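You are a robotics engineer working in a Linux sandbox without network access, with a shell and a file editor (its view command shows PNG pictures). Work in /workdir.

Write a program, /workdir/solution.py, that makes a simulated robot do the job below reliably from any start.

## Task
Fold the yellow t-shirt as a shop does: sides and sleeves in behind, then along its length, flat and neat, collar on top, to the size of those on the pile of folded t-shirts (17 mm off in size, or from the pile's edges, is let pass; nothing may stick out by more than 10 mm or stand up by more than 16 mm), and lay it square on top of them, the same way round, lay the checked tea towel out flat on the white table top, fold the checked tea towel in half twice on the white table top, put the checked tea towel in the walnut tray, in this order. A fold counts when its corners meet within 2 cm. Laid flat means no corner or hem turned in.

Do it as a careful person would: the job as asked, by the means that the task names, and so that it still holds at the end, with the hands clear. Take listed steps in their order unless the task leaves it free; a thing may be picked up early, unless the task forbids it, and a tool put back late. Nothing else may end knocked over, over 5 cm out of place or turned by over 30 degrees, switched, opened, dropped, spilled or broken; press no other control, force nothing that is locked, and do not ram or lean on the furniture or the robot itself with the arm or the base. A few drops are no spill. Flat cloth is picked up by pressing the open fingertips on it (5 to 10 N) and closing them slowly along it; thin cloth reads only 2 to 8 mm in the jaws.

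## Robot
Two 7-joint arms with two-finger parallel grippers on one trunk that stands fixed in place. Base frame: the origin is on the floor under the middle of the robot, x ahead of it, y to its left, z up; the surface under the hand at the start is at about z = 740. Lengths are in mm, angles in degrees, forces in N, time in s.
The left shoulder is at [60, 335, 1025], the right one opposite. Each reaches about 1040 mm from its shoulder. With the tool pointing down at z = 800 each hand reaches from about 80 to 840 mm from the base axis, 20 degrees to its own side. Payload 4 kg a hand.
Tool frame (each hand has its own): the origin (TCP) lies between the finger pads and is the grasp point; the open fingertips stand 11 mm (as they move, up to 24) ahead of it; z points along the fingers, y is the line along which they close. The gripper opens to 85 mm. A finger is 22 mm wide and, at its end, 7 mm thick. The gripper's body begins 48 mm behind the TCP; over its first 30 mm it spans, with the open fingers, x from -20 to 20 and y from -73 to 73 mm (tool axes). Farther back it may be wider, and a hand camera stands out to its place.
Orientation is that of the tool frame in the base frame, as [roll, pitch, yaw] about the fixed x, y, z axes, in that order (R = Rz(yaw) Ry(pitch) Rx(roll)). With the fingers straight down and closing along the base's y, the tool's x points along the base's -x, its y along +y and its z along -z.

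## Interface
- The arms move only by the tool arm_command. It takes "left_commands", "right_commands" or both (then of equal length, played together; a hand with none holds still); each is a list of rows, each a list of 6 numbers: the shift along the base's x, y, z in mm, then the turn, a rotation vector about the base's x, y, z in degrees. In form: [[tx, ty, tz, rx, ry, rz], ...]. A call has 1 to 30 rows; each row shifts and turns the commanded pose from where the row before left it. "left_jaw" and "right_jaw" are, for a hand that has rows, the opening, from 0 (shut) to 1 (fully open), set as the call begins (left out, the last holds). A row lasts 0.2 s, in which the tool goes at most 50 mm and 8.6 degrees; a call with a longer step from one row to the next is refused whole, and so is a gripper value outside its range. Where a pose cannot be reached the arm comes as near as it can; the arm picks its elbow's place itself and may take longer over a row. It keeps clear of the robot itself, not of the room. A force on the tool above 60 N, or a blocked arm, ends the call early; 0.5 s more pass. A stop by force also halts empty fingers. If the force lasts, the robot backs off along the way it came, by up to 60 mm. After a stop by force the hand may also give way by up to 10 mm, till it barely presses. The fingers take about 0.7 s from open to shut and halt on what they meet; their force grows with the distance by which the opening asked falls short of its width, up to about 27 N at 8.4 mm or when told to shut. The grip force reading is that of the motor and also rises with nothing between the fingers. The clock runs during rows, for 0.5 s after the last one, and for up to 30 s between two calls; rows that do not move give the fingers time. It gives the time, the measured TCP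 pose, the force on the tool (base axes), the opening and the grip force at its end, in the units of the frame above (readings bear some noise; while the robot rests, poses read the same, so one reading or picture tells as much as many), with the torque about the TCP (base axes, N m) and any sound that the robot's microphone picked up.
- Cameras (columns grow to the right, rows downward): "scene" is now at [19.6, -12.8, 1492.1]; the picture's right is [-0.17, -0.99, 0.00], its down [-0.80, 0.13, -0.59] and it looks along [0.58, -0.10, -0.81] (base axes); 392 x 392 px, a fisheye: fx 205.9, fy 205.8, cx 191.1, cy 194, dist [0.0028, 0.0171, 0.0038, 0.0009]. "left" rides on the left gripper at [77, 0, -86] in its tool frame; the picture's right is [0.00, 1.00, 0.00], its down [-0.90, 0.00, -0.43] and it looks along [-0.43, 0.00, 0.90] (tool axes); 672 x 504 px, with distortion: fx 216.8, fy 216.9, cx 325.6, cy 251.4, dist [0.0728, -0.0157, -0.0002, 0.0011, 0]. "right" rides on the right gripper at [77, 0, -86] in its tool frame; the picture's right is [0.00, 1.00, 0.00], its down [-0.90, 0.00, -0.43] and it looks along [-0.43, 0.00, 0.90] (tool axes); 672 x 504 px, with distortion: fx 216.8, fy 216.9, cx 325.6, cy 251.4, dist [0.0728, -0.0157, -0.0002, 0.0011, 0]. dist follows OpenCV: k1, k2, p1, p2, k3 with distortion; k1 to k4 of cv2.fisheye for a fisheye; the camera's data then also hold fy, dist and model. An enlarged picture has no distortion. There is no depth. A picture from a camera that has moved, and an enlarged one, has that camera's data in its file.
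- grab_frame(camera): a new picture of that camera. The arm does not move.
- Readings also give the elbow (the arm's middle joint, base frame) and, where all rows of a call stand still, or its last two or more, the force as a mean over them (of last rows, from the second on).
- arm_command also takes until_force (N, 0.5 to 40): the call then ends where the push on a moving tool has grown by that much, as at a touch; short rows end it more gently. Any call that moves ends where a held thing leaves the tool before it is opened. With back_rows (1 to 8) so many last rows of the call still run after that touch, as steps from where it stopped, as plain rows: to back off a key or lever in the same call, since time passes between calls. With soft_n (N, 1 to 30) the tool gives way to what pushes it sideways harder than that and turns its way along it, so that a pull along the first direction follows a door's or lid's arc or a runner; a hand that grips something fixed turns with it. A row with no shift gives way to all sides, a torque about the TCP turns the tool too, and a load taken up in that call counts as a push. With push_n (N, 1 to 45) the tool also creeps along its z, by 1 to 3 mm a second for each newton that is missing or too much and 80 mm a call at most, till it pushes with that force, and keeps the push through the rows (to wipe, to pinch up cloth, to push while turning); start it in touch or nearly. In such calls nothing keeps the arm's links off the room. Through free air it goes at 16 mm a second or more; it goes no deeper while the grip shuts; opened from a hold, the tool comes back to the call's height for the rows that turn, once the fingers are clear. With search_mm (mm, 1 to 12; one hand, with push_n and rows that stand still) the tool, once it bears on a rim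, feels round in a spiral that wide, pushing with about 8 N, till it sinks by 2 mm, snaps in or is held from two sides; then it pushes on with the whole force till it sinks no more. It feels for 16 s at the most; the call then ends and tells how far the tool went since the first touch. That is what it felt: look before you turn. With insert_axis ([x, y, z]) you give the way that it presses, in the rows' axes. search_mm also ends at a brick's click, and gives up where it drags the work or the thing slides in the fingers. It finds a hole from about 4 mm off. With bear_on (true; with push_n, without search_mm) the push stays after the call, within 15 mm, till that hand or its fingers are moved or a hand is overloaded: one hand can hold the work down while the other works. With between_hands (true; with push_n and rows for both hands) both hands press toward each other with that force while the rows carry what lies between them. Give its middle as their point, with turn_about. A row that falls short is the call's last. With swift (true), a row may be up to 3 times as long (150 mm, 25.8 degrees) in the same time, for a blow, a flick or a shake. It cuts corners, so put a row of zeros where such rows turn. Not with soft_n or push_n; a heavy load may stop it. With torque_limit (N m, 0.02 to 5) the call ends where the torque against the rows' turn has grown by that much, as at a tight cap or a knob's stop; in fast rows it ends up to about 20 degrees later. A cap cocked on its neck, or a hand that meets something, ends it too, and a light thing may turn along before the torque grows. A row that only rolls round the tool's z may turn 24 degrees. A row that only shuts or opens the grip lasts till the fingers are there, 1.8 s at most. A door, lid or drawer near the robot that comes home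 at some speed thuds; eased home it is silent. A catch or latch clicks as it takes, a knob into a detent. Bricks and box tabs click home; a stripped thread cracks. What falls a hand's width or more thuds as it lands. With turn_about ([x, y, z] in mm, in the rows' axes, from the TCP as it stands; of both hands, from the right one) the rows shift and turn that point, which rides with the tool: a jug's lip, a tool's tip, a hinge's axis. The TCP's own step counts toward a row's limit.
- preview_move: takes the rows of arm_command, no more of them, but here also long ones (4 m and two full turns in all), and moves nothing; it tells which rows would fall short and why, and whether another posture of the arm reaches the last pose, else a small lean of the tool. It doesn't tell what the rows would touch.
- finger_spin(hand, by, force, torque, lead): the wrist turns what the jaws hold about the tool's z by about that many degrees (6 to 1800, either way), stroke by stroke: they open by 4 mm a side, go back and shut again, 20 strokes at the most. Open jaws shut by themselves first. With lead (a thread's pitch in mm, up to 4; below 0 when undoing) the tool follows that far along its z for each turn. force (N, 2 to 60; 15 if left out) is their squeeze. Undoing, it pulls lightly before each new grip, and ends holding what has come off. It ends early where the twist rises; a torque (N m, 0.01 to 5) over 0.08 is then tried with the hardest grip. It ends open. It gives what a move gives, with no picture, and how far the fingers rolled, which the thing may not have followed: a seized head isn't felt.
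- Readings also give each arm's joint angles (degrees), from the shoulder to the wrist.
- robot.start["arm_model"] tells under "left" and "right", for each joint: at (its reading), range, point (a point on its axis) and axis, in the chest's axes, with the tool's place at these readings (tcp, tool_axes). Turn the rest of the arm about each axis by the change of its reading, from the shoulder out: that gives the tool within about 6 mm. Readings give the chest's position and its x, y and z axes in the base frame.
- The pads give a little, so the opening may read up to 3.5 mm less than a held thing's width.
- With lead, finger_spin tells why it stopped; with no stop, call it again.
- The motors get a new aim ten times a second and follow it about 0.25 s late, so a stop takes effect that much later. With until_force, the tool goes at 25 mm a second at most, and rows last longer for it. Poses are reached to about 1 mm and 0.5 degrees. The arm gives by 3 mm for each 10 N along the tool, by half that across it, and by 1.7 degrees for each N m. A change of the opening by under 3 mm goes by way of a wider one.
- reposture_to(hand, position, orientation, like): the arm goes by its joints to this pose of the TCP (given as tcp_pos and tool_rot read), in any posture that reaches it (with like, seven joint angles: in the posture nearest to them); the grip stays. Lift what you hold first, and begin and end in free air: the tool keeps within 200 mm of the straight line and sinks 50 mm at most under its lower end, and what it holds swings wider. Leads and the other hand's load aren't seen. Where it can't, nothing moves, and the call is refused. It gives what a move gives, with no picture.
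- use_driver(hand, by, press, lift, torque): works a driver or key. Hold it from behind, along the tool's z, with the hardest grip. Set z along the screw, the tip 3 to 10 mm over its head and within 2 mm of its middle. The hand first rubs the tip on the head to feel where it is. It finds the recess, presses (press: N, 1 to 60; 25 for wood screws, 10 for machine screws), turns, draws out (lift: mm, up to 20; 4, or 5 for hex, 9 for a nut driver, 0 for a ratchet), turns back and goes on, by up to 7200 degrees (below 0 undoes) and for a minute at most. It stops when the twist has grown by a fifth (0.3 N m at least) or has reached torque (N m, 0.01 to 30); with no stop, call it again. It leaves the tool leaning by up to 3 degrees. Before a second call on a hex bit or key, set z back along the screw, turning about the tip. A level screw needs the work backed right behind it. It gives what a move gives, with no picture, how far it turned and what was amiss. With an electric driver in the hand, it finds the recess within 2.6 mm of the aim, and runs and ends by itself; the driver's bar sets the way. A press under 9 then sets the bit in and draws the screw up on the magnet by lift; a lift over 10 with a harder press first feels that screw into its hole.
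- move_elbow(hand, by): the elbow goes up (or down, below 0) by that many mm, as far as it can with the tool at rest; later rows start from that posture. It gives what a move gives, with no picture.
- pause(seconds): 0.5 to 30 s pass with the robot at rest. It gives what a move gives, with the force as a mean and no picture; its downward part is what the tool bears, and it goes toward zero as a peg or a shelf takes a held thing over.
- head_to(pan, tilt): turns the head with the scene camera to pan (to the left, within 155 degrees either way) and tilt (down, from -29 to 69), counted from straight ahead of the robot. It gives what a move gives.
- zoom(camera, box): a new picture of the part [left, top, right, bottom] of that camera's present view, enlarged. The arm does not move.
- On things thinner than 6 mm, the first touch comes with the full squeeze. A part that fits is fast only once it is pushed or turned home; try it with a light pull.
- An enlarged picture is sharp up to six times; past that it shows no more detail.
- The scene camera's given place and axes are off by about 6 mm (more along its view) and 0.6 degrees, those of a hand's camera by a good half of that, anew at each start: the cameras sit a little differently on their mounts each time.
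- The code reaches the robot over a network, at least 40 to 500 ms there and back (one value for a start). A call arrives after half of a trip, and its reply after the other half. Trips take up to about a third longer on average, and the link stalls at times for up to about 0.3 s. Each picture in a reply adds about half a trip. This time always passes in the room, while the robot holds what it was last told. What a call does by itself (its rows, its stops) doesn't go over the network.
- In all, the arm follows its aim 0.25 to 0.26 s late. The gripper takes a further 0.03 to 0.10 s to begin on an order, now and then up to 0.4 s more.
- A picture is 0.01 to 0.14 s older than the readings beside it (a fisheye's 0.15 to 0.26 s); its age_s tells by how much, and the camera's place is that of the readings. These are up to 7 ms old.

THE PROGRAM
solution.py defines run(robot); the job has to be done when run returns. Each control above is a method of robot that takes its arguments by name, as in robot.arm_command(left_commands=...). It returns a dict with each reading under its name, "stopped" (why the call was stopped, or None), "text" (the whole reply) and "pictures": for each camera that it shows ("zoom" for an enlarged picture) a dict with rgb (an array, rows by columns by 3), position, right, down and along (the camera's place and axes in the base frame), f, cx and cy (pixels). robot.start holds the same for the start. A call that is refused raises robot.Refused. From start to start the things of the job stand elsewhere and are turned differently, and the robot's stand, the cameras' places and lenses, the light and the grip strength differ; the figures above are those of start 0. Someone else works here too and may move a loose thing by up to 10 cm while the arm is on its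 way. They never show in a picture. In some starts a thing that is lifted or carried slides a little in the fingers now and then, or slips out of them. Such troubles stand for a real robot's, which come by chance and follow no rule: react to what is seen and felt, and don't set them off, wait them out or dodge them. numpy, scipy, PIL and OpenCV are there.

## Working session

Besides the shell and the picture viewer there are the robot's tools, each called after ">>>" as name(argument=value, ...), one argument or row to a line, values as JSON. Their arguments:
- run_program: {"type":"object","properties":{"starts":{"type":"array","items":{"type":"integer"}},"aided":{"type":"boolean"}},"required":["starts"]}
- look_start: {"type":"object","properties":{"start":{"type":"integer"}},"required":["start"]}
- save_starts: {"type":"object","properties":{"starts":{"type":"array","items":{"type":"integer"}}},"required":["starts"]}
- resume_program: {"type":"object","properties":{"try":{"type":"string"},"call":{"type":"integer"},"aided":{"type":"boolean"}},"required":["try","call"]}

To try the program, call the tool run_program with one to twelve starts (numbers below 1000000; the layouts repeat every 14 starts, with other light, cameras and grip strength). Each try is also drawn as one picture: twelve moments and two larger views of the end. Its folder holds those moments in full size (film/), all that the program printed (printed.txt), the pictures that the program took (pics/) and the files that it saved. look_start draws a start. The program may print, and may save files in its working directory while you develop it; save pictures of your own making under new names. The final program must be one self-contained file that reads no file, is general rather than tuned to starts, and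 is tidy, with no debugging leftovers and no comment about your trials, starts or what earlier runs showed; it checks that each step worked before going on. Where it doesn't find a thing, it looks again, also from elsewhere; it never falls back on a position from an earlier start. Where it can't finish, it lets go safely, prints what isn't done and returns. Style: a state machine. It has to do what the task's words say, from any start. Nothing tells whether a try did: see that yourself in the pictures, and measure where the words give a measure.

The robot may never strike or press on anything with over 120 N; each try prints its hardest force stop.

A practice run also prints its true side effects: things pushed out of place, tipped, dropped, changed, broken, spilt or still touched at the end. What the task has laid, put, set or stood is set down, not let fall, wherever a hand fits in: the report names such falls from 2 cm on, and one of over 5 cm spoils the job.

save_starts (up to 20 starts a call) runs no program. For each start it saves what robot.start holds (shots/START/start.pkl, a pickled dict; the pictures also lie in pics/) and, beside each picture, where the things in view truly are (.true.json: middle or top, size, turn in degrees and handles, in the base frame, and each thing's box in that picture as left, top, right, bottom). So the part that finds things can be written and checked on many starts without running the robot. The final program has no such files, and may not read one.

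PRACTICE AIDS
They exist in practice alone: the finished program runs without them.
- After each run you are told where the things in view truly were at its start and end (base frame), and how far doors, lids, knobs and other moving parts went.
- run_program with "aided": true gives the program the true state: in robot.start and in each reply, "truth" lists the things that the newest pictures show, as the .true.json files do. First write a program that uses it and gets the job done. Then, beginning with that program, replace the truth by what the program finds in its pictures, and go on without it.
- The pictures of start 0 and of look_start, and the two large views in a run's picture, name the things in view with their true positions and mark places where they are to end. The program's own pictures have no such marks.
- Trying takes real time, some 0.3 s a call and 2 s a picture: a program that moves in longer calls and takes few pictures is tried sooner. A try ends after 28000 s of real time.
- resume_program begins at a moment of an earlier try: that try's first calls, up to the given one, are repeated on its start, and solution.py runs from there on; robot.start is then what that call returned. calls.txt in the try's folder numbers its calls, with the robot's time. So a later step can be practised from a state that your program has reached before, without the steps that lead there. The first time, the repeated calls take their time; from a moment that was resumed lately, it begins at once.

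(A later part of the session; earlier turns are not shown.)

```bash
cd /workdir; cat src/f_handling.py
```

```text
# ---------------------------------------------------------------- handling cloth, tray and pile

class Bench:
    """The table, what stands on it, and the handling that shirt and towel share."""

    ZONE_HALF_WIDTH = 255.0

    def __init__(self, arms):
        self.arms = arms
        self.eye = Eye(arms)
        self.table = self.tray = self.pile = self.zone = None
        self.pile_height = 40.0
        self.cloth_borders = {}

    # -- looking

    def calibrate(self):
        sightings = []
        for x in (430, 650, 540):
            spots = {hand: np.array([x, 190 * SIDE[hand]]) for hand in HANDS}
            self.arms.move({hand: pose(spot, 120, heading(spot - self.eye.camera()[:2]))
                            for hand, spot in spots.items()}, jaws=dict.fromkeys(HANDS, 0), rest=3)
            sightings += filter(None, map(self.eye.fingertip, HANDS))
            if len(sightings) >= 4:
                return self.eye.calibrate(sightings)
        raise Setback("the head camera does not make out the fingertips")

    def close_view(self, border, margin=45.0, tile=330.0):
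        return self.eye.top_view(border.min(axis=0) - margin, border.max(axis=0) + margin, tile=tile)

    def overview(self):
        """A top view of the whole table; notes where the cloths lie."""
        self.arms.withdraw()
        if self.table is None:
            view = self.eye.top_view((290, -900), (1100, 900), mm=2, tile=650)
            self.table = find_table(view)
        else:
            view = self.eye.top_view(*self.table.corners(70)[[2, 0]], mm=2, tile=700)
        masks = {"shirt": shirt_mask(view, self.table), "towel": towel_mask(view, self.table)}
        self.cloth_borders = {name: view.outline(mask, 12) for name, mask in masks.items()
                              if view.area(mask) > 4e3}
        return view

    def see_tray(self, overview=None):
        rough = find_tray(overview or self.overview(), self.table)
        self.tray = find_tray(self.close_view(rough.corners(), 60, 480), self.table)
        return self.tray

    def see_pile(self, overview=None):
        rough = find_pile(overview or self.overview(), self.table, self.pile_height)
        self.pile = find_pile(self.close_view(rough.corners(), 60, 420), self.table, self.pile_height)
        return self.pile

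    def look(self, name):
        """(top view, mask) of the shirt or the towel, close up."""
        self.arms.withdraw()
        mask_of = shirt_mask if name == "shirt" else towel_mask
        view = self.eye.top_view(*self.zone.corners(70)[[2, 0]] + [[0, -60], [0, 220]], mm=2, tile=1000)
        mask = mask_of(view, self.table)
        if view.area(mask) < 4e3 or mask[:, :8].any() or mask[:, -8:].any():
            view = self.overview()
            mask = mask_of(view, self.table)
        if view.area(mask) >= 4e3:
            view = self.close_view(view.outline(mask), 40)
            mask = mask_of(view, self.table)
        if view.area(mask) < 4e3:
            raise Setback(f"the {name} is not in view")
        self.cloth_borders[name] = view.outline(mask, 12)
        return view, mask

    def choose_zone(self):
        """The strip of table to work on: before the robot, clear of the pile, with room beside it."""
        pile, table = self.pile.corners(12)[:, 1], self.table
        ys = np.arange(-300.0, 301.0, 5.0)
        on_pile = np.minimum(ys - pile.min(), pile.max() - ys) + self.ZONE_HALF_WIDTH
        cramped = abs(ys - table.origin[1]) + 425 - table.size[1] / 2
        y = ys[np.argmin(abs(ys - 30) + 20 * np.maximum(0, on_pile) + 3 * np.maximum(0, cramped))]
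        self.zone = Box((table.origin[0], y), 0, (table.size[0], 2 * self.ZONE_HALF_WIDTH))

    def spot(self, depth, aside=0.0):
        """A point of the working strip, counted from the middle of its near edge."""
        return self.zone.world([depth - self.zone.size[0] / 2, aside])

    # -- the tray

    def tray_clearance(self, places, points):
        """Distance from the nearest of the points to the tray at each of these [x, y, heading]."""
        half = self.tray.size / 2 + 4
        along = ray(places[:, 2])[:, None]
        offsets = points - places[:, None, :2]
        return np.maximum(abs((offsets * along).sum(axis=-1)) - half[0],
                          abs((offsets * left_of(along)).sum(axis=-1)) - half[1]).min(axis=1)

    def tray_room(self, places):
        """Free room round the tray at each of these places."""
        cloths = [border for border in self.cloth_borders.values()
                  if min(thing.beyond(border.mean(axis=0)) for thing in (self.tray, self.pile)) > 0]
        obstacles = np.vstack([resample(self.pile.corners(12), 20), *cloths])
        along = abs(ray(places[:, 2]))
        extent = along * (self.tray.size[0] / 2 + 4) + along[:, ::-1] * (self.tray.size[1] / 2 + 4)
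        to_edges = self.table.size / 2 - abs(places[:, :2] - self.table.origin) - extent
        return np.minimum(self.tray_clearance(places, obstacles), to_edges.min(axis=1))

    def tray_places(self, step=20):
        """Places on the table for the tray, as [x, y, heading]."""
        low, high = self.table.corners(-110)[[2, 0]]
        axes = (np.arange(low[0], high[0], step), np.arange(low[1], high[1], step),
                self.tray.angle + np.arange(-90, 91, 15))
        return np.stack(np.meshgrid(*axes), axis=-1).reshape(-1, 3)

    def tray_route(self, goal):
        """The shortest free way to slide the tray to a place, straight or with one bend."""
        start = np.r_[self.tray.origin, self.tray.angle]
        goal = np.r_[goal[:2], start[2] + wrap(goal[2] - start[2], 180)]
        needed = min(12, *(self.tray_room(np.array([start, goal])) - 3))
        bends = self.tray_places(50)
        bends = np.vstack([(start + goal) / 2, bends[self.tray_room(bends) > needed]])
        lengths = norm(bends - start) + norm(bends - goal)
        for bend in bends[np.argsort(lengths)[:400]]:
            route = np.vstack([np.linspace(start, bend, 13), np.linspace(bend, goal, 13)[1:]])
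            if self.tray_room(route).min() > needed:
                return route[::4]
        return None

    def tray_grips(self, route):
        """(cost, plan) for each way that one hand can hold a rim all along the route."""
        found = []
        for hand, rim, flip, tilt in itertools.product(HANDS, range(4), (90, -90), (0, 15, 30, 42)):
            spots = route[:, :2] + (self.tray.size[rim % 2] / 2) * ray(route[:, 2] + 90 * rim)
            yaws = route[:, 2] + 90 * rim + flip
            rolls = yaws - heading(spots - SHOULDER[hand][:2])
            unwind = wrap(rolls.mean()) - rolls.mean()
            track = np.array([pose(spot, TRAY_HEIGHT - 13 - tilt / 10, yaw + unwind, tilt * ray(yaw))
                              for spot, yaw in zip(spots, yaws)])
            roll = abs(rolls + unwind).max()
            if roll < 150 and all(self.arms.posture(hand, p, p[4:])[2] for p in track):
                found.append((tilt + 0.1 * roll + 8 * (rim % 2 == 0), {hand: track}))
        return sorted(found, key=lambda grip: grip[0])

    def slide_tray(self, goals):
        """Take the tray by its rim and slide it toward the first of the goals that one grip can serve."""
        arms = self.arms
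        routes = [route for route in map(self.tray_route, goals) if route is not None]
        for stops, route in itertools.product((7, 5, 3), routes):
            for _, plan in self.tray_grips(route[:stops])[:3]:
                (hand, track), = plan.items()
                if not arms.can_follow([{hand: raised(track[0], 110)}] + as_path(plan)):
                    continue
                arms.move({hand: raised(track[0], 110)}, {hand: raised(track[0], 26)}, jaws={hand: 26})
                if arms.move({hand: track[0], "step": 5}, until_force=5)["stopped"]:
                    raise Setback("the fingers do not fit over the tray's rim")
                arms.move(jaws={hand: 0}, rest=1)
                arms.check_hold([hand])
                arms.move(*as_path({hand: raised(track, 2)}, step=35), {hand: track[-1]})
                arms.move(jaws={hand: 20}, rest=1)
                arms.move({hand: raised(track[-1], 90)})
                return
        raise Setback("no way to move the tray")

    # -- the pile

    def push_pile(self, goal):
        """Slide the pile lengthwise with the edges of two upright fingers, steering it as far as it lets."""
        arms, pile = self.arms, self.pile
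        along, aside = pile.local(goal.origin)
        turn = np.clip(wrap(goal.angle - pile.angle), -abs(along) / 5, abs(along) / 5)
        arc = along * np.tan(np.radians(turn / 2))
        frames = steered(pile, pile.moved(along, arc + np.clip(aside - arc, -along ** 2 / 1300, along ** 2 / 1300), turn))

        def at(frame, gap):
            behind = frame.world([-np.sign(along) * (pile.size[0] / 2 + 12 + gap), 0])
            return pose(behind, 5 - finger_retreat(FULL_OPENING), frame.angle)

        plan = arms.choose([[at(pile, 25)] + [at(frame, 0) for frame in frames] + [at(frames[-1], 25)]], 0)
        (hand, track), = plan.items()
        arms.hover({hand: track[0]}, FULL_OPENING, 130)
        arms.move({hand: raised(track[0], 60)})
        if arms.move({hand: track[0], "step": 5}, until_force=6)["stopped"] and arms.at[hand][2] > track[0][2] + 12:
            raise Setback("the fingers do not get down behind the pile")
        arms.move(*as_path(plan, 1, 2, step=12), *as_path(plan, 2, -1, step=20))
        arms.move({hand: track[-1]})

    # -- cloth

    def take(self, plan, opening, press=True):
        """Pinch the cloth at the first poses of a plan; a fold that bulges up needs no pressing."""
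        arms, poses = self.arms, as_path(plan)[0]
        arms.hover(poses, opening, 130)
        if press:
            return arms.pinch(poses, opening)
        arms.move({hand: raised(p, 14) for hand, p in poses.items()}, poses, rest=1)
        arms.move(jaws=dict.fromkeys(poses, 0), rest=2)
        missed = {hand: raised(p, 2 - p[2]) for hand, p in poses.items() if not arms.holds(hand)}
        if missed:
            arms.hover(missed, opening, 30)
            arms.pinch(missed, opening)

    def shift_heap(self, start, goal):
        """Take a heap of cloth by its middle and slide it aside."""
        arms = self.arms
        plan = arms.choose([[pose(start, 6, 0), pose(start, 20, 0), pose(goal, 20, 0), pose(goal, 12, 0)]], 90)
        (hand, track), = plan.items()
        arms.move({hand: raised(track[0], 140)}, {hand: raised(track[0], 30)}, {hand: track[0], "step": 15},
                  jaws={hand: 75})
        arms.move(jaws={hand: 0}, rest=1)
        if not arms.holds(hand):
            self.take({hand: raised(track, -4)}, 50)
        arms.move(*as_path(plan, 1))
        arms.let_go([hand], 70)

    def draw(self, start, goal, lift=25.0):
        """Pinch a point of a cloth and draw it along the table."""
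        yaw = heading(goal - start)
        track = [pose(start, 2, yaw), pose(start + 0.25 * (goal - start), lift, yaw),
                 pose(start + 0.8 * (goal - start), lift, yaw), pose(goal, 5, yaw)]
        plan = self.arms.choose([track], 90)
        self.take(plan, 40)
        self.arms.move(*as_path(plan, 1))
        self.arms.let_go(plan, away=dict.fromkeys(plan, 15 * unit(goal - start)))

    def trail_out(self, grip, length, floor=0.0):
        """Hang a cloth from one (point, yaw) grip and lay it out long across the working strip."""
        arms = self.arms
        plan = arms.choose([[pose(grip[0], floor + 2, grip[1])]], 60)
        (hand, track), = plan.items()
        self.take(plan, 42)
        yaw = np.clip(track[0][3], -60, 60)

        def at(aside, height, **extra):
            return {hand: pose(self.spot(230, 25 + SIDE[hand] * aside), height, yaw), **extra}

        arms.move({hand: raised(track[0], 200)}, at(0, length + 70), at(-240, length + 40), rest=4)
        arms.move(at(-160, length - 50, step=35), at(190, 65), at(260, 20, step=30))
        arms.let_go([hand], 45, {hand: np.array([0, 20 * SIDE[hand]])})

    def lift_and_lay(self, grips, hang, *, outward=None, turn_over=False, opening=40.0, middle=275.0, release=4.0,
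                     slack=40.0, wipe=False):
        """Hang a cloth from two (point, yaw) grips, stretch it and lay it down trailing.

        hang(span) is how far it hangs. It is laid the way that outward, from the cloth to the held edge,
        then points, which keeps its top side up; with turn_over the other way; else away from the robot.
        With wipe, what is laid away from the robot is drawn up over the table's edge, which opens a hem
        that is turned under. Returns where the hands let go.
        """
        arms = self.arms
        plan = self.choose_lift(grips, slack)
        self.take(plan, opening)
        yaws = {hand: plan[hand][1][3] for hand in HANDS}
        turn = yaws["left"] - plan["left"][0][3]
        away = outward is None or (ray(heading(outward) + turn)[0] > 0) != turn_over
        span = norm(plan["left"][1][:2] - plan["right"][1][:2])

        def pair(depth, height, width, **extra):
            return {**{hand: pose(self.spot(depth, SIDE[hand] * width / 2), height, yaws[hand],
                                  (0, -SIDE[hand] * lean_apart(width))) for hand in HANDS}, **extra}

        depth, high = (200 if away else 400), hang(span) + 50
        arms.move({hand: raised(arms.at[hand], 150) for hand in HANDS}, pair(depth, high, span))
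        arms.check_hold(HANDS)
        arms.move(pair(depth, high, min(540, span + 300), step=6), until_force=2.8)
        span = norm(arms.at["left"][:2] - arms.at["right"][:2]) - 6
        self.hung(span)
        length = hang(span)
        sense = 1 if away else -1
        end = middle + sense * length / 2
        if away and wipe:
            arms.move(pair(-55, length + 30, span), rest=1)
            begin = [pair(-55, length - 80, span), pair(125, length - 85, span, step=36)]
        else:
            arms.move(pair(end - sense * (length + 90), length + 30, span), rest=3)
            begin = [pair(end - sense * (length - 20), length - 45, span, step=36)]
        arms.move(*begin, pair(end - sense * 70, release + 40, span), pair(end, release, span, step=25))
        arms.check_hold(HANDS)
        ends = np.array([arms.at[hand][:2] for hand in HANDS])
        arms.let_go(HANDS, 28 + 0.7 * release, {hand: np.array([10 * sense, 8 * SIDE[hand]]) for hand in HANDS})
        return ends

    def touch(self, starts, ways, height=3.0):
        """Set the shut fingertips on two points, broadside to the ways they are to slide; gives the plan."""
        plan = self.arms.choose([[pose(point, height, heading(way) + 90) for point in (start, start + way)]
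                                 for start, way in zip(starts, ways)], 30)
        self.arms.move(*({hand: raised(track[0], by) for hand, track in plan.items()} for by in (90, 14, 0)),
                       jaws=dict.fromkeys(HANDS, 0))
        return plan

    def stroke_out(self, starts, ways, press=2.0):
        """Stroke a cloth outward from two points, each hand in turn holding it down for the other."""
        arms = self.arms
        plan = self.touch(starts, ways)
        for hand, other in (HANDS, HANDS[::-1]):
            start, end = plan[hand]
            arms.slide({hand: (end - start)[:2], other: (0, 0)}, press)
            if hand == HANDS[0]:
                arms.move({hand: raised(end, 28)}, {hand: raised(start, 28)}, {hand: start, "step": 15})
        arms.move({hand: raised(arms.at[hand], 90) for hand in HANDS})

    def tug(self, starts, ways, thickness=3.0, press=3.0):
        """Press on two points of a cloth and draw them along the table."""
        arms = self.arms
        plan = self.touch(starts, np.broadcast_to(ways, (2, 2)), thickness)
        arms.slide({hand: (end - start)[:2] for hand, (start, end) in plan.items()}, press)
        arms.move({hand: raised(arms.at[hand], 90) for hand in HANDS})

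    def pat(self, points, yaw, height):
        """Press a folded cloth down to a height at some points."""
        plan = self.arms.choose([[pose(point, height + above, yaw) for point in points for above in (33, 0, 0, 33)]], 0)
        self.arms.hover(as_path(plan)[0], 30, 60)
        self.arms.move(*as_path(plan, step=20))

    def hung(self, span):
        pass

    def choose_lift(self, grips, slack):
        """Plan from the two pinches to where the hands hold the cloth side by side."""
        span = max(140, norm(grips[0][0] - grips[1][0]) - 15)
        found = []
        for ordered in (grips, grips[::-1]):
            turn = wrap(90 - heading(ordered[0][0] - ordered[1][0]))
            tracks = [[pose(point, 2, yaw), pose(self.spot(300, SIDE[hand] * span / 2), 200, yaw + turn,
                                                 (0, -SIDE[hand] * lean_apart(span)))]
                      for hand, (point, yaw) in zip(HANDS, ordered)]
            if abs(turn) < 125:
                found += [(cost + 0.4 * abs(turn), plan) for cost, plan in self.arms.plans(tracks, slack, [HANDS])]
        return self.arms.first_workable(found)

    def carry(self, ways, span, *, twist=90.0, opening=36.0, stretch=0.0, settle=3, press=True):
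        """Pinch the cloth at two points and lead both hands, side by side, through the ways.

        A way is (frame, along, height, lean): the hands' middle lies that far along the frame's heading.
        They rest after the first few ways, let go at the last but one and leave by the last.
        """
        arms = self.arms
        yaws = np.unwrap([frame.angle for frame, *_ in ways], period=360) + twist
        tracks = [[pose(frame.world([along, sign * (span + stretch * (i > 0)) / 2]), height, yaws[i],
                        [lean, -sign * lean_apart(span)] @ frame.axes)
                   for i, (frame, along, height, lean) in enumerate(ways)] for sign in (1, -1)]
        plan = arms.choose(tracks, 10)
        self.take(plan, opening, press)
        arms.move(*as_path(plan, 1, settle, step=40), rest=2)
        arms.sync()
        arms.check_hold(HANDS)
        self.held()
        arms.move(*as_path(plan, settle, -1, step=30))
        arms.check_hold(HANDS)
        out = {hand: track[-1] - track[-2] for hand, track in plan.items()}
        arms.let_go(HANDS, away={hand: out[hand][:2] for hand in HANDS}, rise=out["left"][2])

    def held(self):
        pass

    def fold_under(self, crease, span, goal, hang, *, release=7.0, tilt=28.0, wipe=False, **options):
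        """Lift a cloth by a crease till it hangs, and lay it down with the crease leading.

        What lay ahead of the crease, a frame, ends underneath; the crease ends at the goal.
        With wipe the hems are first drawn over the table's edge, so that they trail as they land.
        """
        def swing(first, last):
            return [(first.toward(last, part), 0, hang + 25, 0) for part in (0, 1 / 3, 2 / 3, 1)]

        aloft, start = crease.moved(-0.3 * hang), goal.moved(-hang - 30)
        ways = [(crease, 0, 2, 0), *swing(aloft, start)]
        if wipe:
            edge = Frame((self.spot(0)[0], goal.origin[1]), 0)
            ways[1:] = [*swing(aloft, edge.moved(-55)), (edge, -55, hang - 50, 0), (edge, 60, hang - 45, 0),
                        *swing(edge.moved(130), start)]
        self.carry([*ways, (goal, 25 - hang, hang - 35, 0), *laying(goal, release, tilt)], span, settle=len(ways),
                   **options)

    def lead_by_sides(self, starts, ends, ways, rise):
        """Take an end that overhangs the table's edge from both sides, and lead it to the ends (left, right).

        A way is (part of the distance, shift ahead, height, roll, tilt).
        """
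        arms = self.arms

        def at(part, shift, height, roll=0, tilt=45, **extra):
            points = starts + part * (ends - starts) + [shift, 0]
            return {**{hand: pose(point, height, SIDE[hand] * roll, [5 * (1 - part), -SIDE[hand] * tilt])
                       for hand, point in zip(HANDS, points)}, **extra}

        arms.move(at(0, 0, 110), at(0, 0, 20), jaws=dict.fromkeys(HANDS, 72), rest=1)
        arms.sync()
        if arms.move(at(0, 0, -15, step=5), until_force=6)["stopped"] and arms.at["left"][2] > -6:
            raise Setback("the fingers do not get past the table's edge")
        arms.move(at(0, 0, -15), at(0, 0, -15), at(0, 0, -4), jaws=dict.fromkeys(HANDS, 38))
        arms.move(jaws=dict.fromkeys(HANDS, 0), rest=1)
        for stretch in ways:
            arms.check_hold(HANDS)
            self.held()
            arms.move(*(at(*way, step=25) for way in stretch))
        arms.check_hold(HANDS)
        arms.let_go(HANDS, 18, {hand: np.array([0, 35 * SIDE[hand]]) for hand in HANDS}, rise)

    def fold_over(self, starts, ends):
        """Turn an overhanging end over."""
        arc = [(0.04, 0, 18, 15, 53), (0.2, 0, 58, 50, 68), (0.5, 0, 118, 90, 75), (0.8, 0, 78, 125, 70),
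               (0.95, 0, 32, 160, 55), (1, 0, 8, 180, 45)]
        self.lead_by_sides(starts, ends, [arc], 12)

    def lift_over_rim(self, starts, ends):
        """Hang a folded cloth from its overhanging end and draw it into the tray over the far rim."""
        up = [(0, 10, 18, 15, 53), (0, 50, 80, 50, 66), (0, 115, 170, 80, 73), (1, 205, 170, 80, 73)]
        down = [(1, 205, 122, 80, 73), (1, 150, 120, 70, 71), (1, 108, 100, 50, 64), (1, 72, 62, 25, 52),
                (1, 50, 34, 5, 42), (1, 0, TRAY_FLOOR + 8, 3, 38)]
        self.lead_by_sides(starts, ends, [up, down], 35)

    def set_down(self):
        """Lower what the hands hold onto the table, let go and clear them."""
        arms = self.arms
        arms.sync()
        shut = [hand for hand in HANDS if arms.jaws[hand] == 0]
        high = [hand for hand in shut if arms.holds(hand) and arms.at[hand][2] > 30]
        if high and self.zone:
            with contextlib.suppress(Setback):
                arms.withdraw([hand for hand in HANDS if not arms.holds(hand)])
                middle = np.mean([arms.at[hand][:2] for hand in high], axis=0)
                over = {hand: arms.at[hand] + pose(self.spot(300, 60) - middle, 0, 0) for hand in high}
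                low = {hand: np.r_[p[0] - min(p[2], 130), p[1], 65, p[3:]] for hand, p in over.items()}
                arms.move(over, low)
                arms.move({hand: raised(p, -55) for hand, p in low.items()}, until_force=4)
        with contextlib.suppress(Setback):
            if shut:
                arms.move(jaws=dict.fromkeys(shut, 28), rest=2)
            arms.move({hand: raised(arms.at[hand], 100) for hand in HANDS})
        for hand in sorted(HANDS, key=lambda hand: -SIDE[hand] * arms.at[hand][1]):
            with contextlib.suppress(Setback):
                arms.withdraw([hand])
                continue
            with contextlib.suppress(Setback):
                arms.reset_posture(hand)


def lean_apart(span):
    """How far two hands lean apart to have room side by side."""
    return np.interp(span, [140, 260], [15, 0])


def laying(goal, release, tilt):
    """The last ways of a carry: tow the held edge to the goal, fingers trailing, and leave ahead."""
    return [(goal, -90, release + 43, -tilt / 2), (goal, -33, release + 20, -tilt), (goal, 0, release, -tilt),
            (goal, 8 + 0.4 * tilt, release + 22, -tilt)]


def between(points, heading_near):
    """(frame, span) of a line through two points, headed square to it and nearest to the given way."""
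    across = heading(points[1] - points[0]) + 90
    return Frame(np.mean(points, axis=0), heading_near + wrap(across - heading_near, 180)), norm(points[1] - points[0])
```

```bash
cd /workdir; sed -n 1,270p src/g_job.py
```

```text
# ---------------------------------------------------------------- the job

class Job:
    """The state machine. A state is a method that looks, acts and names the next state."""

    # state: (how often it may be entered, the state that follows a setback in it)
    STATES = {
        "survey": (3, "survey"),
        "park_tray": (6, "park_tray"),
        "spread_shirt": (30, "spread_shirt"),
        "shake_out_shirt": (6, "spread_shirt"),
        "fold_first_side": (8, "spread_shirt"),
        "fold_second_side": (8, "fold_second_side"),
        "fetch_pile": (12, "fetch_pile"),
        "fold_onto_pile": (6, "fetch_pile"),
        "check_shirt": (6, "check_shirt"),
        "return_pile": (16, "return_pile"),
        "spread_towel": (90, "spread_towel"),
        "lift_towel": (40, "spread_towel"),
        "smooth_towel": (30, "spread_towel"),
        "square_towel": (30, "spread_towel"),
        "halve_towel": (8, "spread_towel"),
        "edge_towel": (50, "edge_towel"),
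        "quarter_towel": (8, "edge_towel"),
        "fetch_tray": (20, "fetch_tray"),
        "load_tray": (6, "check_towel"),
        "check_towel": (6, "check_towel"),
        "unload_tray": (8, "unload_tray"),
        "return_tray": (8, "return_tray"),
    }
    STEPS = ("fold the t-shirt and lay it on the pile", "put the pile back in its place",
             "lay the tea towel out flat", "fold the tea towel in half twice", "put the tea towel in the tray",
             "put the tray back in its place")
    STRIP_LENGTH, STRIP_WIDTHS, HEM_GAP = 446.0, np.array([178.0, 183.0]), 14.0
    COLLAR_HALF, TOW_HEIGHT, PILE_RELEASE, SHOULDER_RELEASE = 233.0, 85.0, 14.0, 4.0
    OVERHANG, EDGE_GRIP, WIPE, SQUARE = -12.0, 19.0, True, 0.5

    def __init__(self, robot):
        self.arms = Arms(robot)
        self.bench = Bench(self.arms)
        self.visits = Counter()
        self.done = dict.fromkeys(self.STEPS, False)
        self.pile_home = self.tray_home = self.dock = None
        self.shirt = self.shirt_frame = self.packet_offset = None
        self.towel = None
        self.turned_over = False
        self.last_held = np.empty((0, 2))
        self.best_area = self.idle_lifts = self.pushes = self.strokes = self.tugs = 0

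    def run(self, state="survey"):
        while state != "finished":
            limit, after_setback = self.STATES[state]
            self.visits[state] += 1
            if self.visits[state] > limit:
                print(f"Giving up in {state}.")
                break
            try:
                state = getattr(self, state)()
            except Setback as setback:
                print(f"{state}: {setback}")
                self.bench.set_down()
                state = after_setback
        left = [step for step, done in self.done.items() if not done]
        print("Not done: " + "; ".join(left) if left else "The job is done.")

    def mark(self, step, done=True):
        self.done[self.STEPS[step]] = done

    # -- making room

    def survey(self):
        bench = self.bench
        for hand in HANDS:
            self.arms.reset_posture(hand)
        bench.calibrate()
        view = bench.overview()
        self.tray_home = bench.see_tray(view)
        bench.pile_height = self.arms.feel_height(find_pile(view, bench.table, bench.pile_height).origin, 85) + 2
        self.arms.withdraw()
        self.pile_home = bench.see_pile(view)
        bench.choose_zone()
        self.dock = self.choose_dock()
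        return "park_tray"

    def choose_dock(self):
        """Where the pile is to stand for both hands to reach it, with room for the shirt before its collar."""
        pile, table = self.bench.pile, self.bench.table
        near, left = table.origin + table.size / [-2, 2]
        ahead = pile.size[0] / 2 + self.HEM_GAP + self.STRIP_LENGTH
        y = min(-170, left - 20 - ahead)
        way = y - pile.origin[1]
        leans = np.arange(-4.0, 13.0)
        arc = pile.origin[0] - way * np.tan(np.radians(wrap(pile.angle - 90) + leans) / 2)
        xs = arc + np.clip(near + 128 - arc, -way ** 2 / 2000, way ** 2 / 2000)
        best = np.argmin(abs(xs - ahead * np.sin(np.radians(leans)) - near - 130) + 3 * abs(leans))
        return Frame((xs[best], y), 90 + leans[best])

    def park_tray(self):
        """Slide the tray out of the room that the cloths and the pile need."""
        bench = self.bench
        tray = bench.see_tray()
        beside_dock = self.dock.moved(350, -90)
        areas = [bench.zone, Box(beside_dock.origin, beside_dock.angle, (480, 400))]
        areas += [Box(frame.origin, frame.angle, bench.pile.size + [90, 40])
                  for frame in steered(self.pile_home, self.dock, 4)]
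        needed = np.vstack([resample(area.corners(-inset), 40) for area in areas
                            for inset in np.arange(0, area.size.min() / 2, 90)])
        if bench.tray_clearance(np.r_[tray.origin, tray.angle][None], needed)[0] > -12:
            return "spread_towel" if self.packet_offset else "spread_shirt"
        places = bench.tray_places()
        places = places[bench.tray_room(places) > 10]
        cost = (norm(places - np.r_[tray.origin, tray.angle]) + 4 * np.maximum(0, 35 - bench.tray_room(places))
                + 25 * np.maximum(0, 5 - bench.tray_clearance(places, needed)))
        bench.slide_tray(places[np.argsort(cost)[:60:6]])
        return "park_tray"

    def clear_towel_away(self, far):
        """Slide the heaped towel beside the working strip, and with far into the table's far corner."""
        bench = self.bench
        if "towel" not in bench.cloth_borders:
            return False
        heap = bounding_box(bench.cloth_borders["towel"], 0)
        middle = heap.origin - [12, 0]
        edge = bench.table.corners(-15)[0] - heap.size / 2
        goal = np.minimum(bench.spot(570, 235 + heap.size[1] / 2), edge)
        goal = np.array([goal[0] if far else middle[0], max(goal[1], min(middle[1], edge[1]))])
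        if norm(goal - middle) < (90 if far else 35):
            return False
        bench.shift_heap(middle, goal)
        bench.overview()
        return True

    # -- the shirt

    def see_shirt(self, floor=0.0, thickness=5.0):
        self.shirt = Shirt(*self.bench.look("shirt"), floor, thickness)
        return self.shirt

    def spread_shirt(self):
        """Lift the shirt by its tips till the shoulders show, then by those, till it lies flat, face up."""
        bench = self.bench
        if self.visits["spread_shirt"] == 1:
            self.clear_towel_away(far=False)
        shirt = self.see_shirt()
        if shirt.area > 1.15e5 and shirt.print_shows:
            self.shirt_frame = whole = shirt.fit(*PATTERN)
            if shirt.match(whole, "chest") > 0.5 and shirt.match(whole, "hem", "waist") > 0.25 \
                    and shirt.match(whole, "shoulder", "collar") > 0.1:
                self.idle_lifts = 0
                return "fold_first_side"
        self.idle_lifts += 1
        if self.idle_lifts > 7 or bench.pile.beyond(shirt.centre) < 40:
            return "shake_out_shirt"
        top = shirt.fit("collar", "shoulder", "chest") if shirt.area > 6e4 else None
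        if top and shirt.match(top, "collar") + shirt.match(top, "shoulder") > 1.0:
            outward = top.axes[0]
            grips = [(shirt.closest(top.world([396, 130 * sign])) - 16 * outward, top.angle) for sign in (1, -1)]
            with contextlib.suppress(OutOfReach):
                bench.lift_and_lay(grips, lambda span: 385, outward=outward, turn_over=not shirt.print_shows,
                                   opening=34, release=self.SHOULDER_RELEASE)
                return "spread_shirt"
        self.lift_by_tips(Cloth(shirt.view, shirt.view.opened(shirt.mask, 9)))
        return "spread_shirt"

    def lift_by_tips(self, heap):
        """Lift a cloth by its near left and near right tips; draw them apart first if they lie to one side."""
        bench = self.bench
        grips = [heap.tip_grip(heap.extreme(ray(way)), 18) for way in (140, -112)]
        for hand, (point, _) in zip(HANDS, grips):
            if SIDE[hand] * bench.zone.local(point)[1] < 20:
                return bench.draw(point, bench.spot(350, 100 * SIDE[hand]))
        try:
            bench.lift_and_lay(grips, lambda span: 390, opening=44, middle=280)
        except OutOfReach:
            bench.draw(grips[1][0], bench.spot(300, -170))

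    def shake_out_shirt(self):
        """Hang the shirt from one end, so that all its folds fall open."""
        bench = self.bench
        on_pile = bench.pile.beyond(self.see_shirt().centre) < 0
        shirt = self.see_shirt(bench.pile_height) if on_pile else self.shirt
        way = bench.pile.axes[0] if on_pile or not self.shirt_frame else self.shirt_frame.axes[0]
        grip = shirt.tip_grip(shirt.extreme(way), 20)
        self.idle_lifts, self.packet_offset = 0, None
        bench.trail_out(grip, 460, bench.pile_height * (bench.pile.beyond(grip[0]) < 25))
        return "spread_shirt"

    def side_crease(self, frame, asides):
        """The two points, at hem and shoulder, by which a side is folded under."""
        return np.array([frame.world([self.shirt.crossing(frame, asides[0])[0] + 17, asides[0]]),
                         frame.world([self.shirt.crossing(frame, asides[1])[1] - 19, asides[1]])])

    def fold_first_side(self):
        """Hang the shirt from one side's crease and lay it down in line with the pile's dock."""
        frame = self.shirt_frame
        neck = self.shirt.refine(frame, np.vstack([pattern_edge("collar"), pattern_edge("shoulder")])).world([410, 0])
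        frame = Frame(frame.origin, heading(neck - frame.origin))
        if self.clear_towel_away(far=True):
            self.clear_towel_away(far=True)
        points = self.side_crease(frame, self.STRIP_WIDTHS / 2 + 3)
        self.shirt_frame = self.dock.moved(self.bench.pile.size[0] / 2 + self.HEM_GAP + 5)
        crease, span = between(points, frame.angle + 90)
        goal, _ = between(self.shirt_frame.world(frame.local(points)), self.shirt_frame.angle + 90)
        self.bench.fold_under(crease, span, goal.moved(-12), 310, stretch=4)
        return "fold_second_side"

    def fold_second_side(self):
        """Lift the other crease till side and sleeve hang, and lay it down again with them behind."""
        shirt, frame = self.see_shirt(), self.shirt_frame
        edge, stray = shirt.side(frame, 1)
        size = bounding_box(shirt.border, frame.angle).size
        self.note("first side", np.polyval(edge, [15, 400]), stray, size, shirt.area)
        self.pushes = 0
        if size[1] < self.STRIP_WIDTHS[1] + 25:
            return "fetch_pile"
        if self.fault(not shirt.print_shows or stray > 14 or abs(size[0] - self.STRIP_LENGTH) > 35
                      or abs(np.polyval(edge, [15, 400]) - self.STRIP_WIDTHS / 2).max() > 25, "first side fold"):
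            return "shake_out_shirt"
        points = self.side_crease(frame, np.polyval(edge, [15, 400]) - self.STRIP_WIDTHS - 3)
        crease, span = between(points, frame.angle - 90)
        lift = [(crease, along, height, 0) for along, height in ((0, 2), (-60, 110), (-165, 172), (-150, 135))]
        self.bench.carry(lift + laying(crease.moved(-12), 7, 28), span, stretch=4)
        return "fetch_pile"

    def fetch_pile(self):
        """Check the strip that the shirt now is, and push the pile up to its hem."""
        bench = self.bench
        shirt = self.see_shirt(thickness=10)
        strip = shirt.folded_box(self.shirt_frame)
        (left, left_stray), (right, right_stray) = (shirt.side(strip, sign) for sign in (1, -1))
        widths = np.polyval(left - right, [-200, 180])
        self.note("strip", strip.origin, strip.angle, strip.size, widths, left_stray, right_stray)
        if self.fault(not shirt.print_shows or abs(strip.size[0] - self.STRIP_LENGTH) > 30
                      or max(left_stray, right_stray) > 14 or abs(widths - self.STRIP_WIDTHS).max() > 24, "strip"):
            return "return_pile"
        self.shirt_frame = strip
        pile = bench.see_pile()
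        goal = strip.moved(-strip.size[0] / 2 - self.HEM_GAP - pile.size[0] / 2)
        if pile.local(goal.origin)[0] > 25:
            bench.push_pile(goal)
            pile = bench.see_pile()
        self.note("pile", goal.local(pile.origin), pile.angle - goal.angle)
        return "fetch_pile" if pile.local(goal.origin)[0] > 40 else "fold_onto_pile"

    def fold_onto_pile(self):
        """Tow the strip by its middle, low over its own hem half, which rolls under, and onto the pile."""
        strip, pile, floor = self.shirt_frame, self.bench.pile, self.bench.pile_height
        crease = strip.moved(strip.size[0] / 2 - self.COLLAR_HALF, turn=180)
        sides = self.shirt.crossing(crease.moved(0, turn=90), 0)
        crease = crease.moved(0, np.mean(sides))
        goal = pile.moved(12 - pile.size[0] / 2, turn=180)
        high = self.TOW_HEIGHT
        tow = [(crease.toward(goal, part), 0, height, 0) for part, height in
               ((0, 2), (0.06, 0.65 * high), (0.22, high), (0.5, high + 10), (0.66, floor + 20 + 0.55 * high))]
        self.bench.carry(tow + laying(goal, floor + self.PILE_RELEASE, 20), np.ptp(sides) - 42, opening=44, settle=4)
        self.arms.withdraw()
        self.bench.pat(pile.world([[-88, 60], [-88, -60]]), pile.angle, floor + 12)
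        return "check_shirt"

    def check_shirt(self):
        """Measure the folded shirt against the pile under it."""
        pile = self.bench.pile
        shirt = self.see_shirt(self.bench.pile_height, 16)
        box = shirt.folded_box(pile)
        local = pile.local(shirt.border)
        half = pile.size / 2 + 3
        (left, left_stray), (right, right_stray) = (shirt.side(pile, sign) for sign in (1, -1))
        ends = np.array([local[:, 0].max(), -local[:, 0].min()]) - half[0]
        sides = np.array([np.polyval(left, [-90, 80]), -np.polyval(right, [-90, 80])]) - half[1]
        off = max(abs(ends).max(), abs(sides).max(), abs(ends.sum()), abs(sides.sum(axis=0)).max())
```

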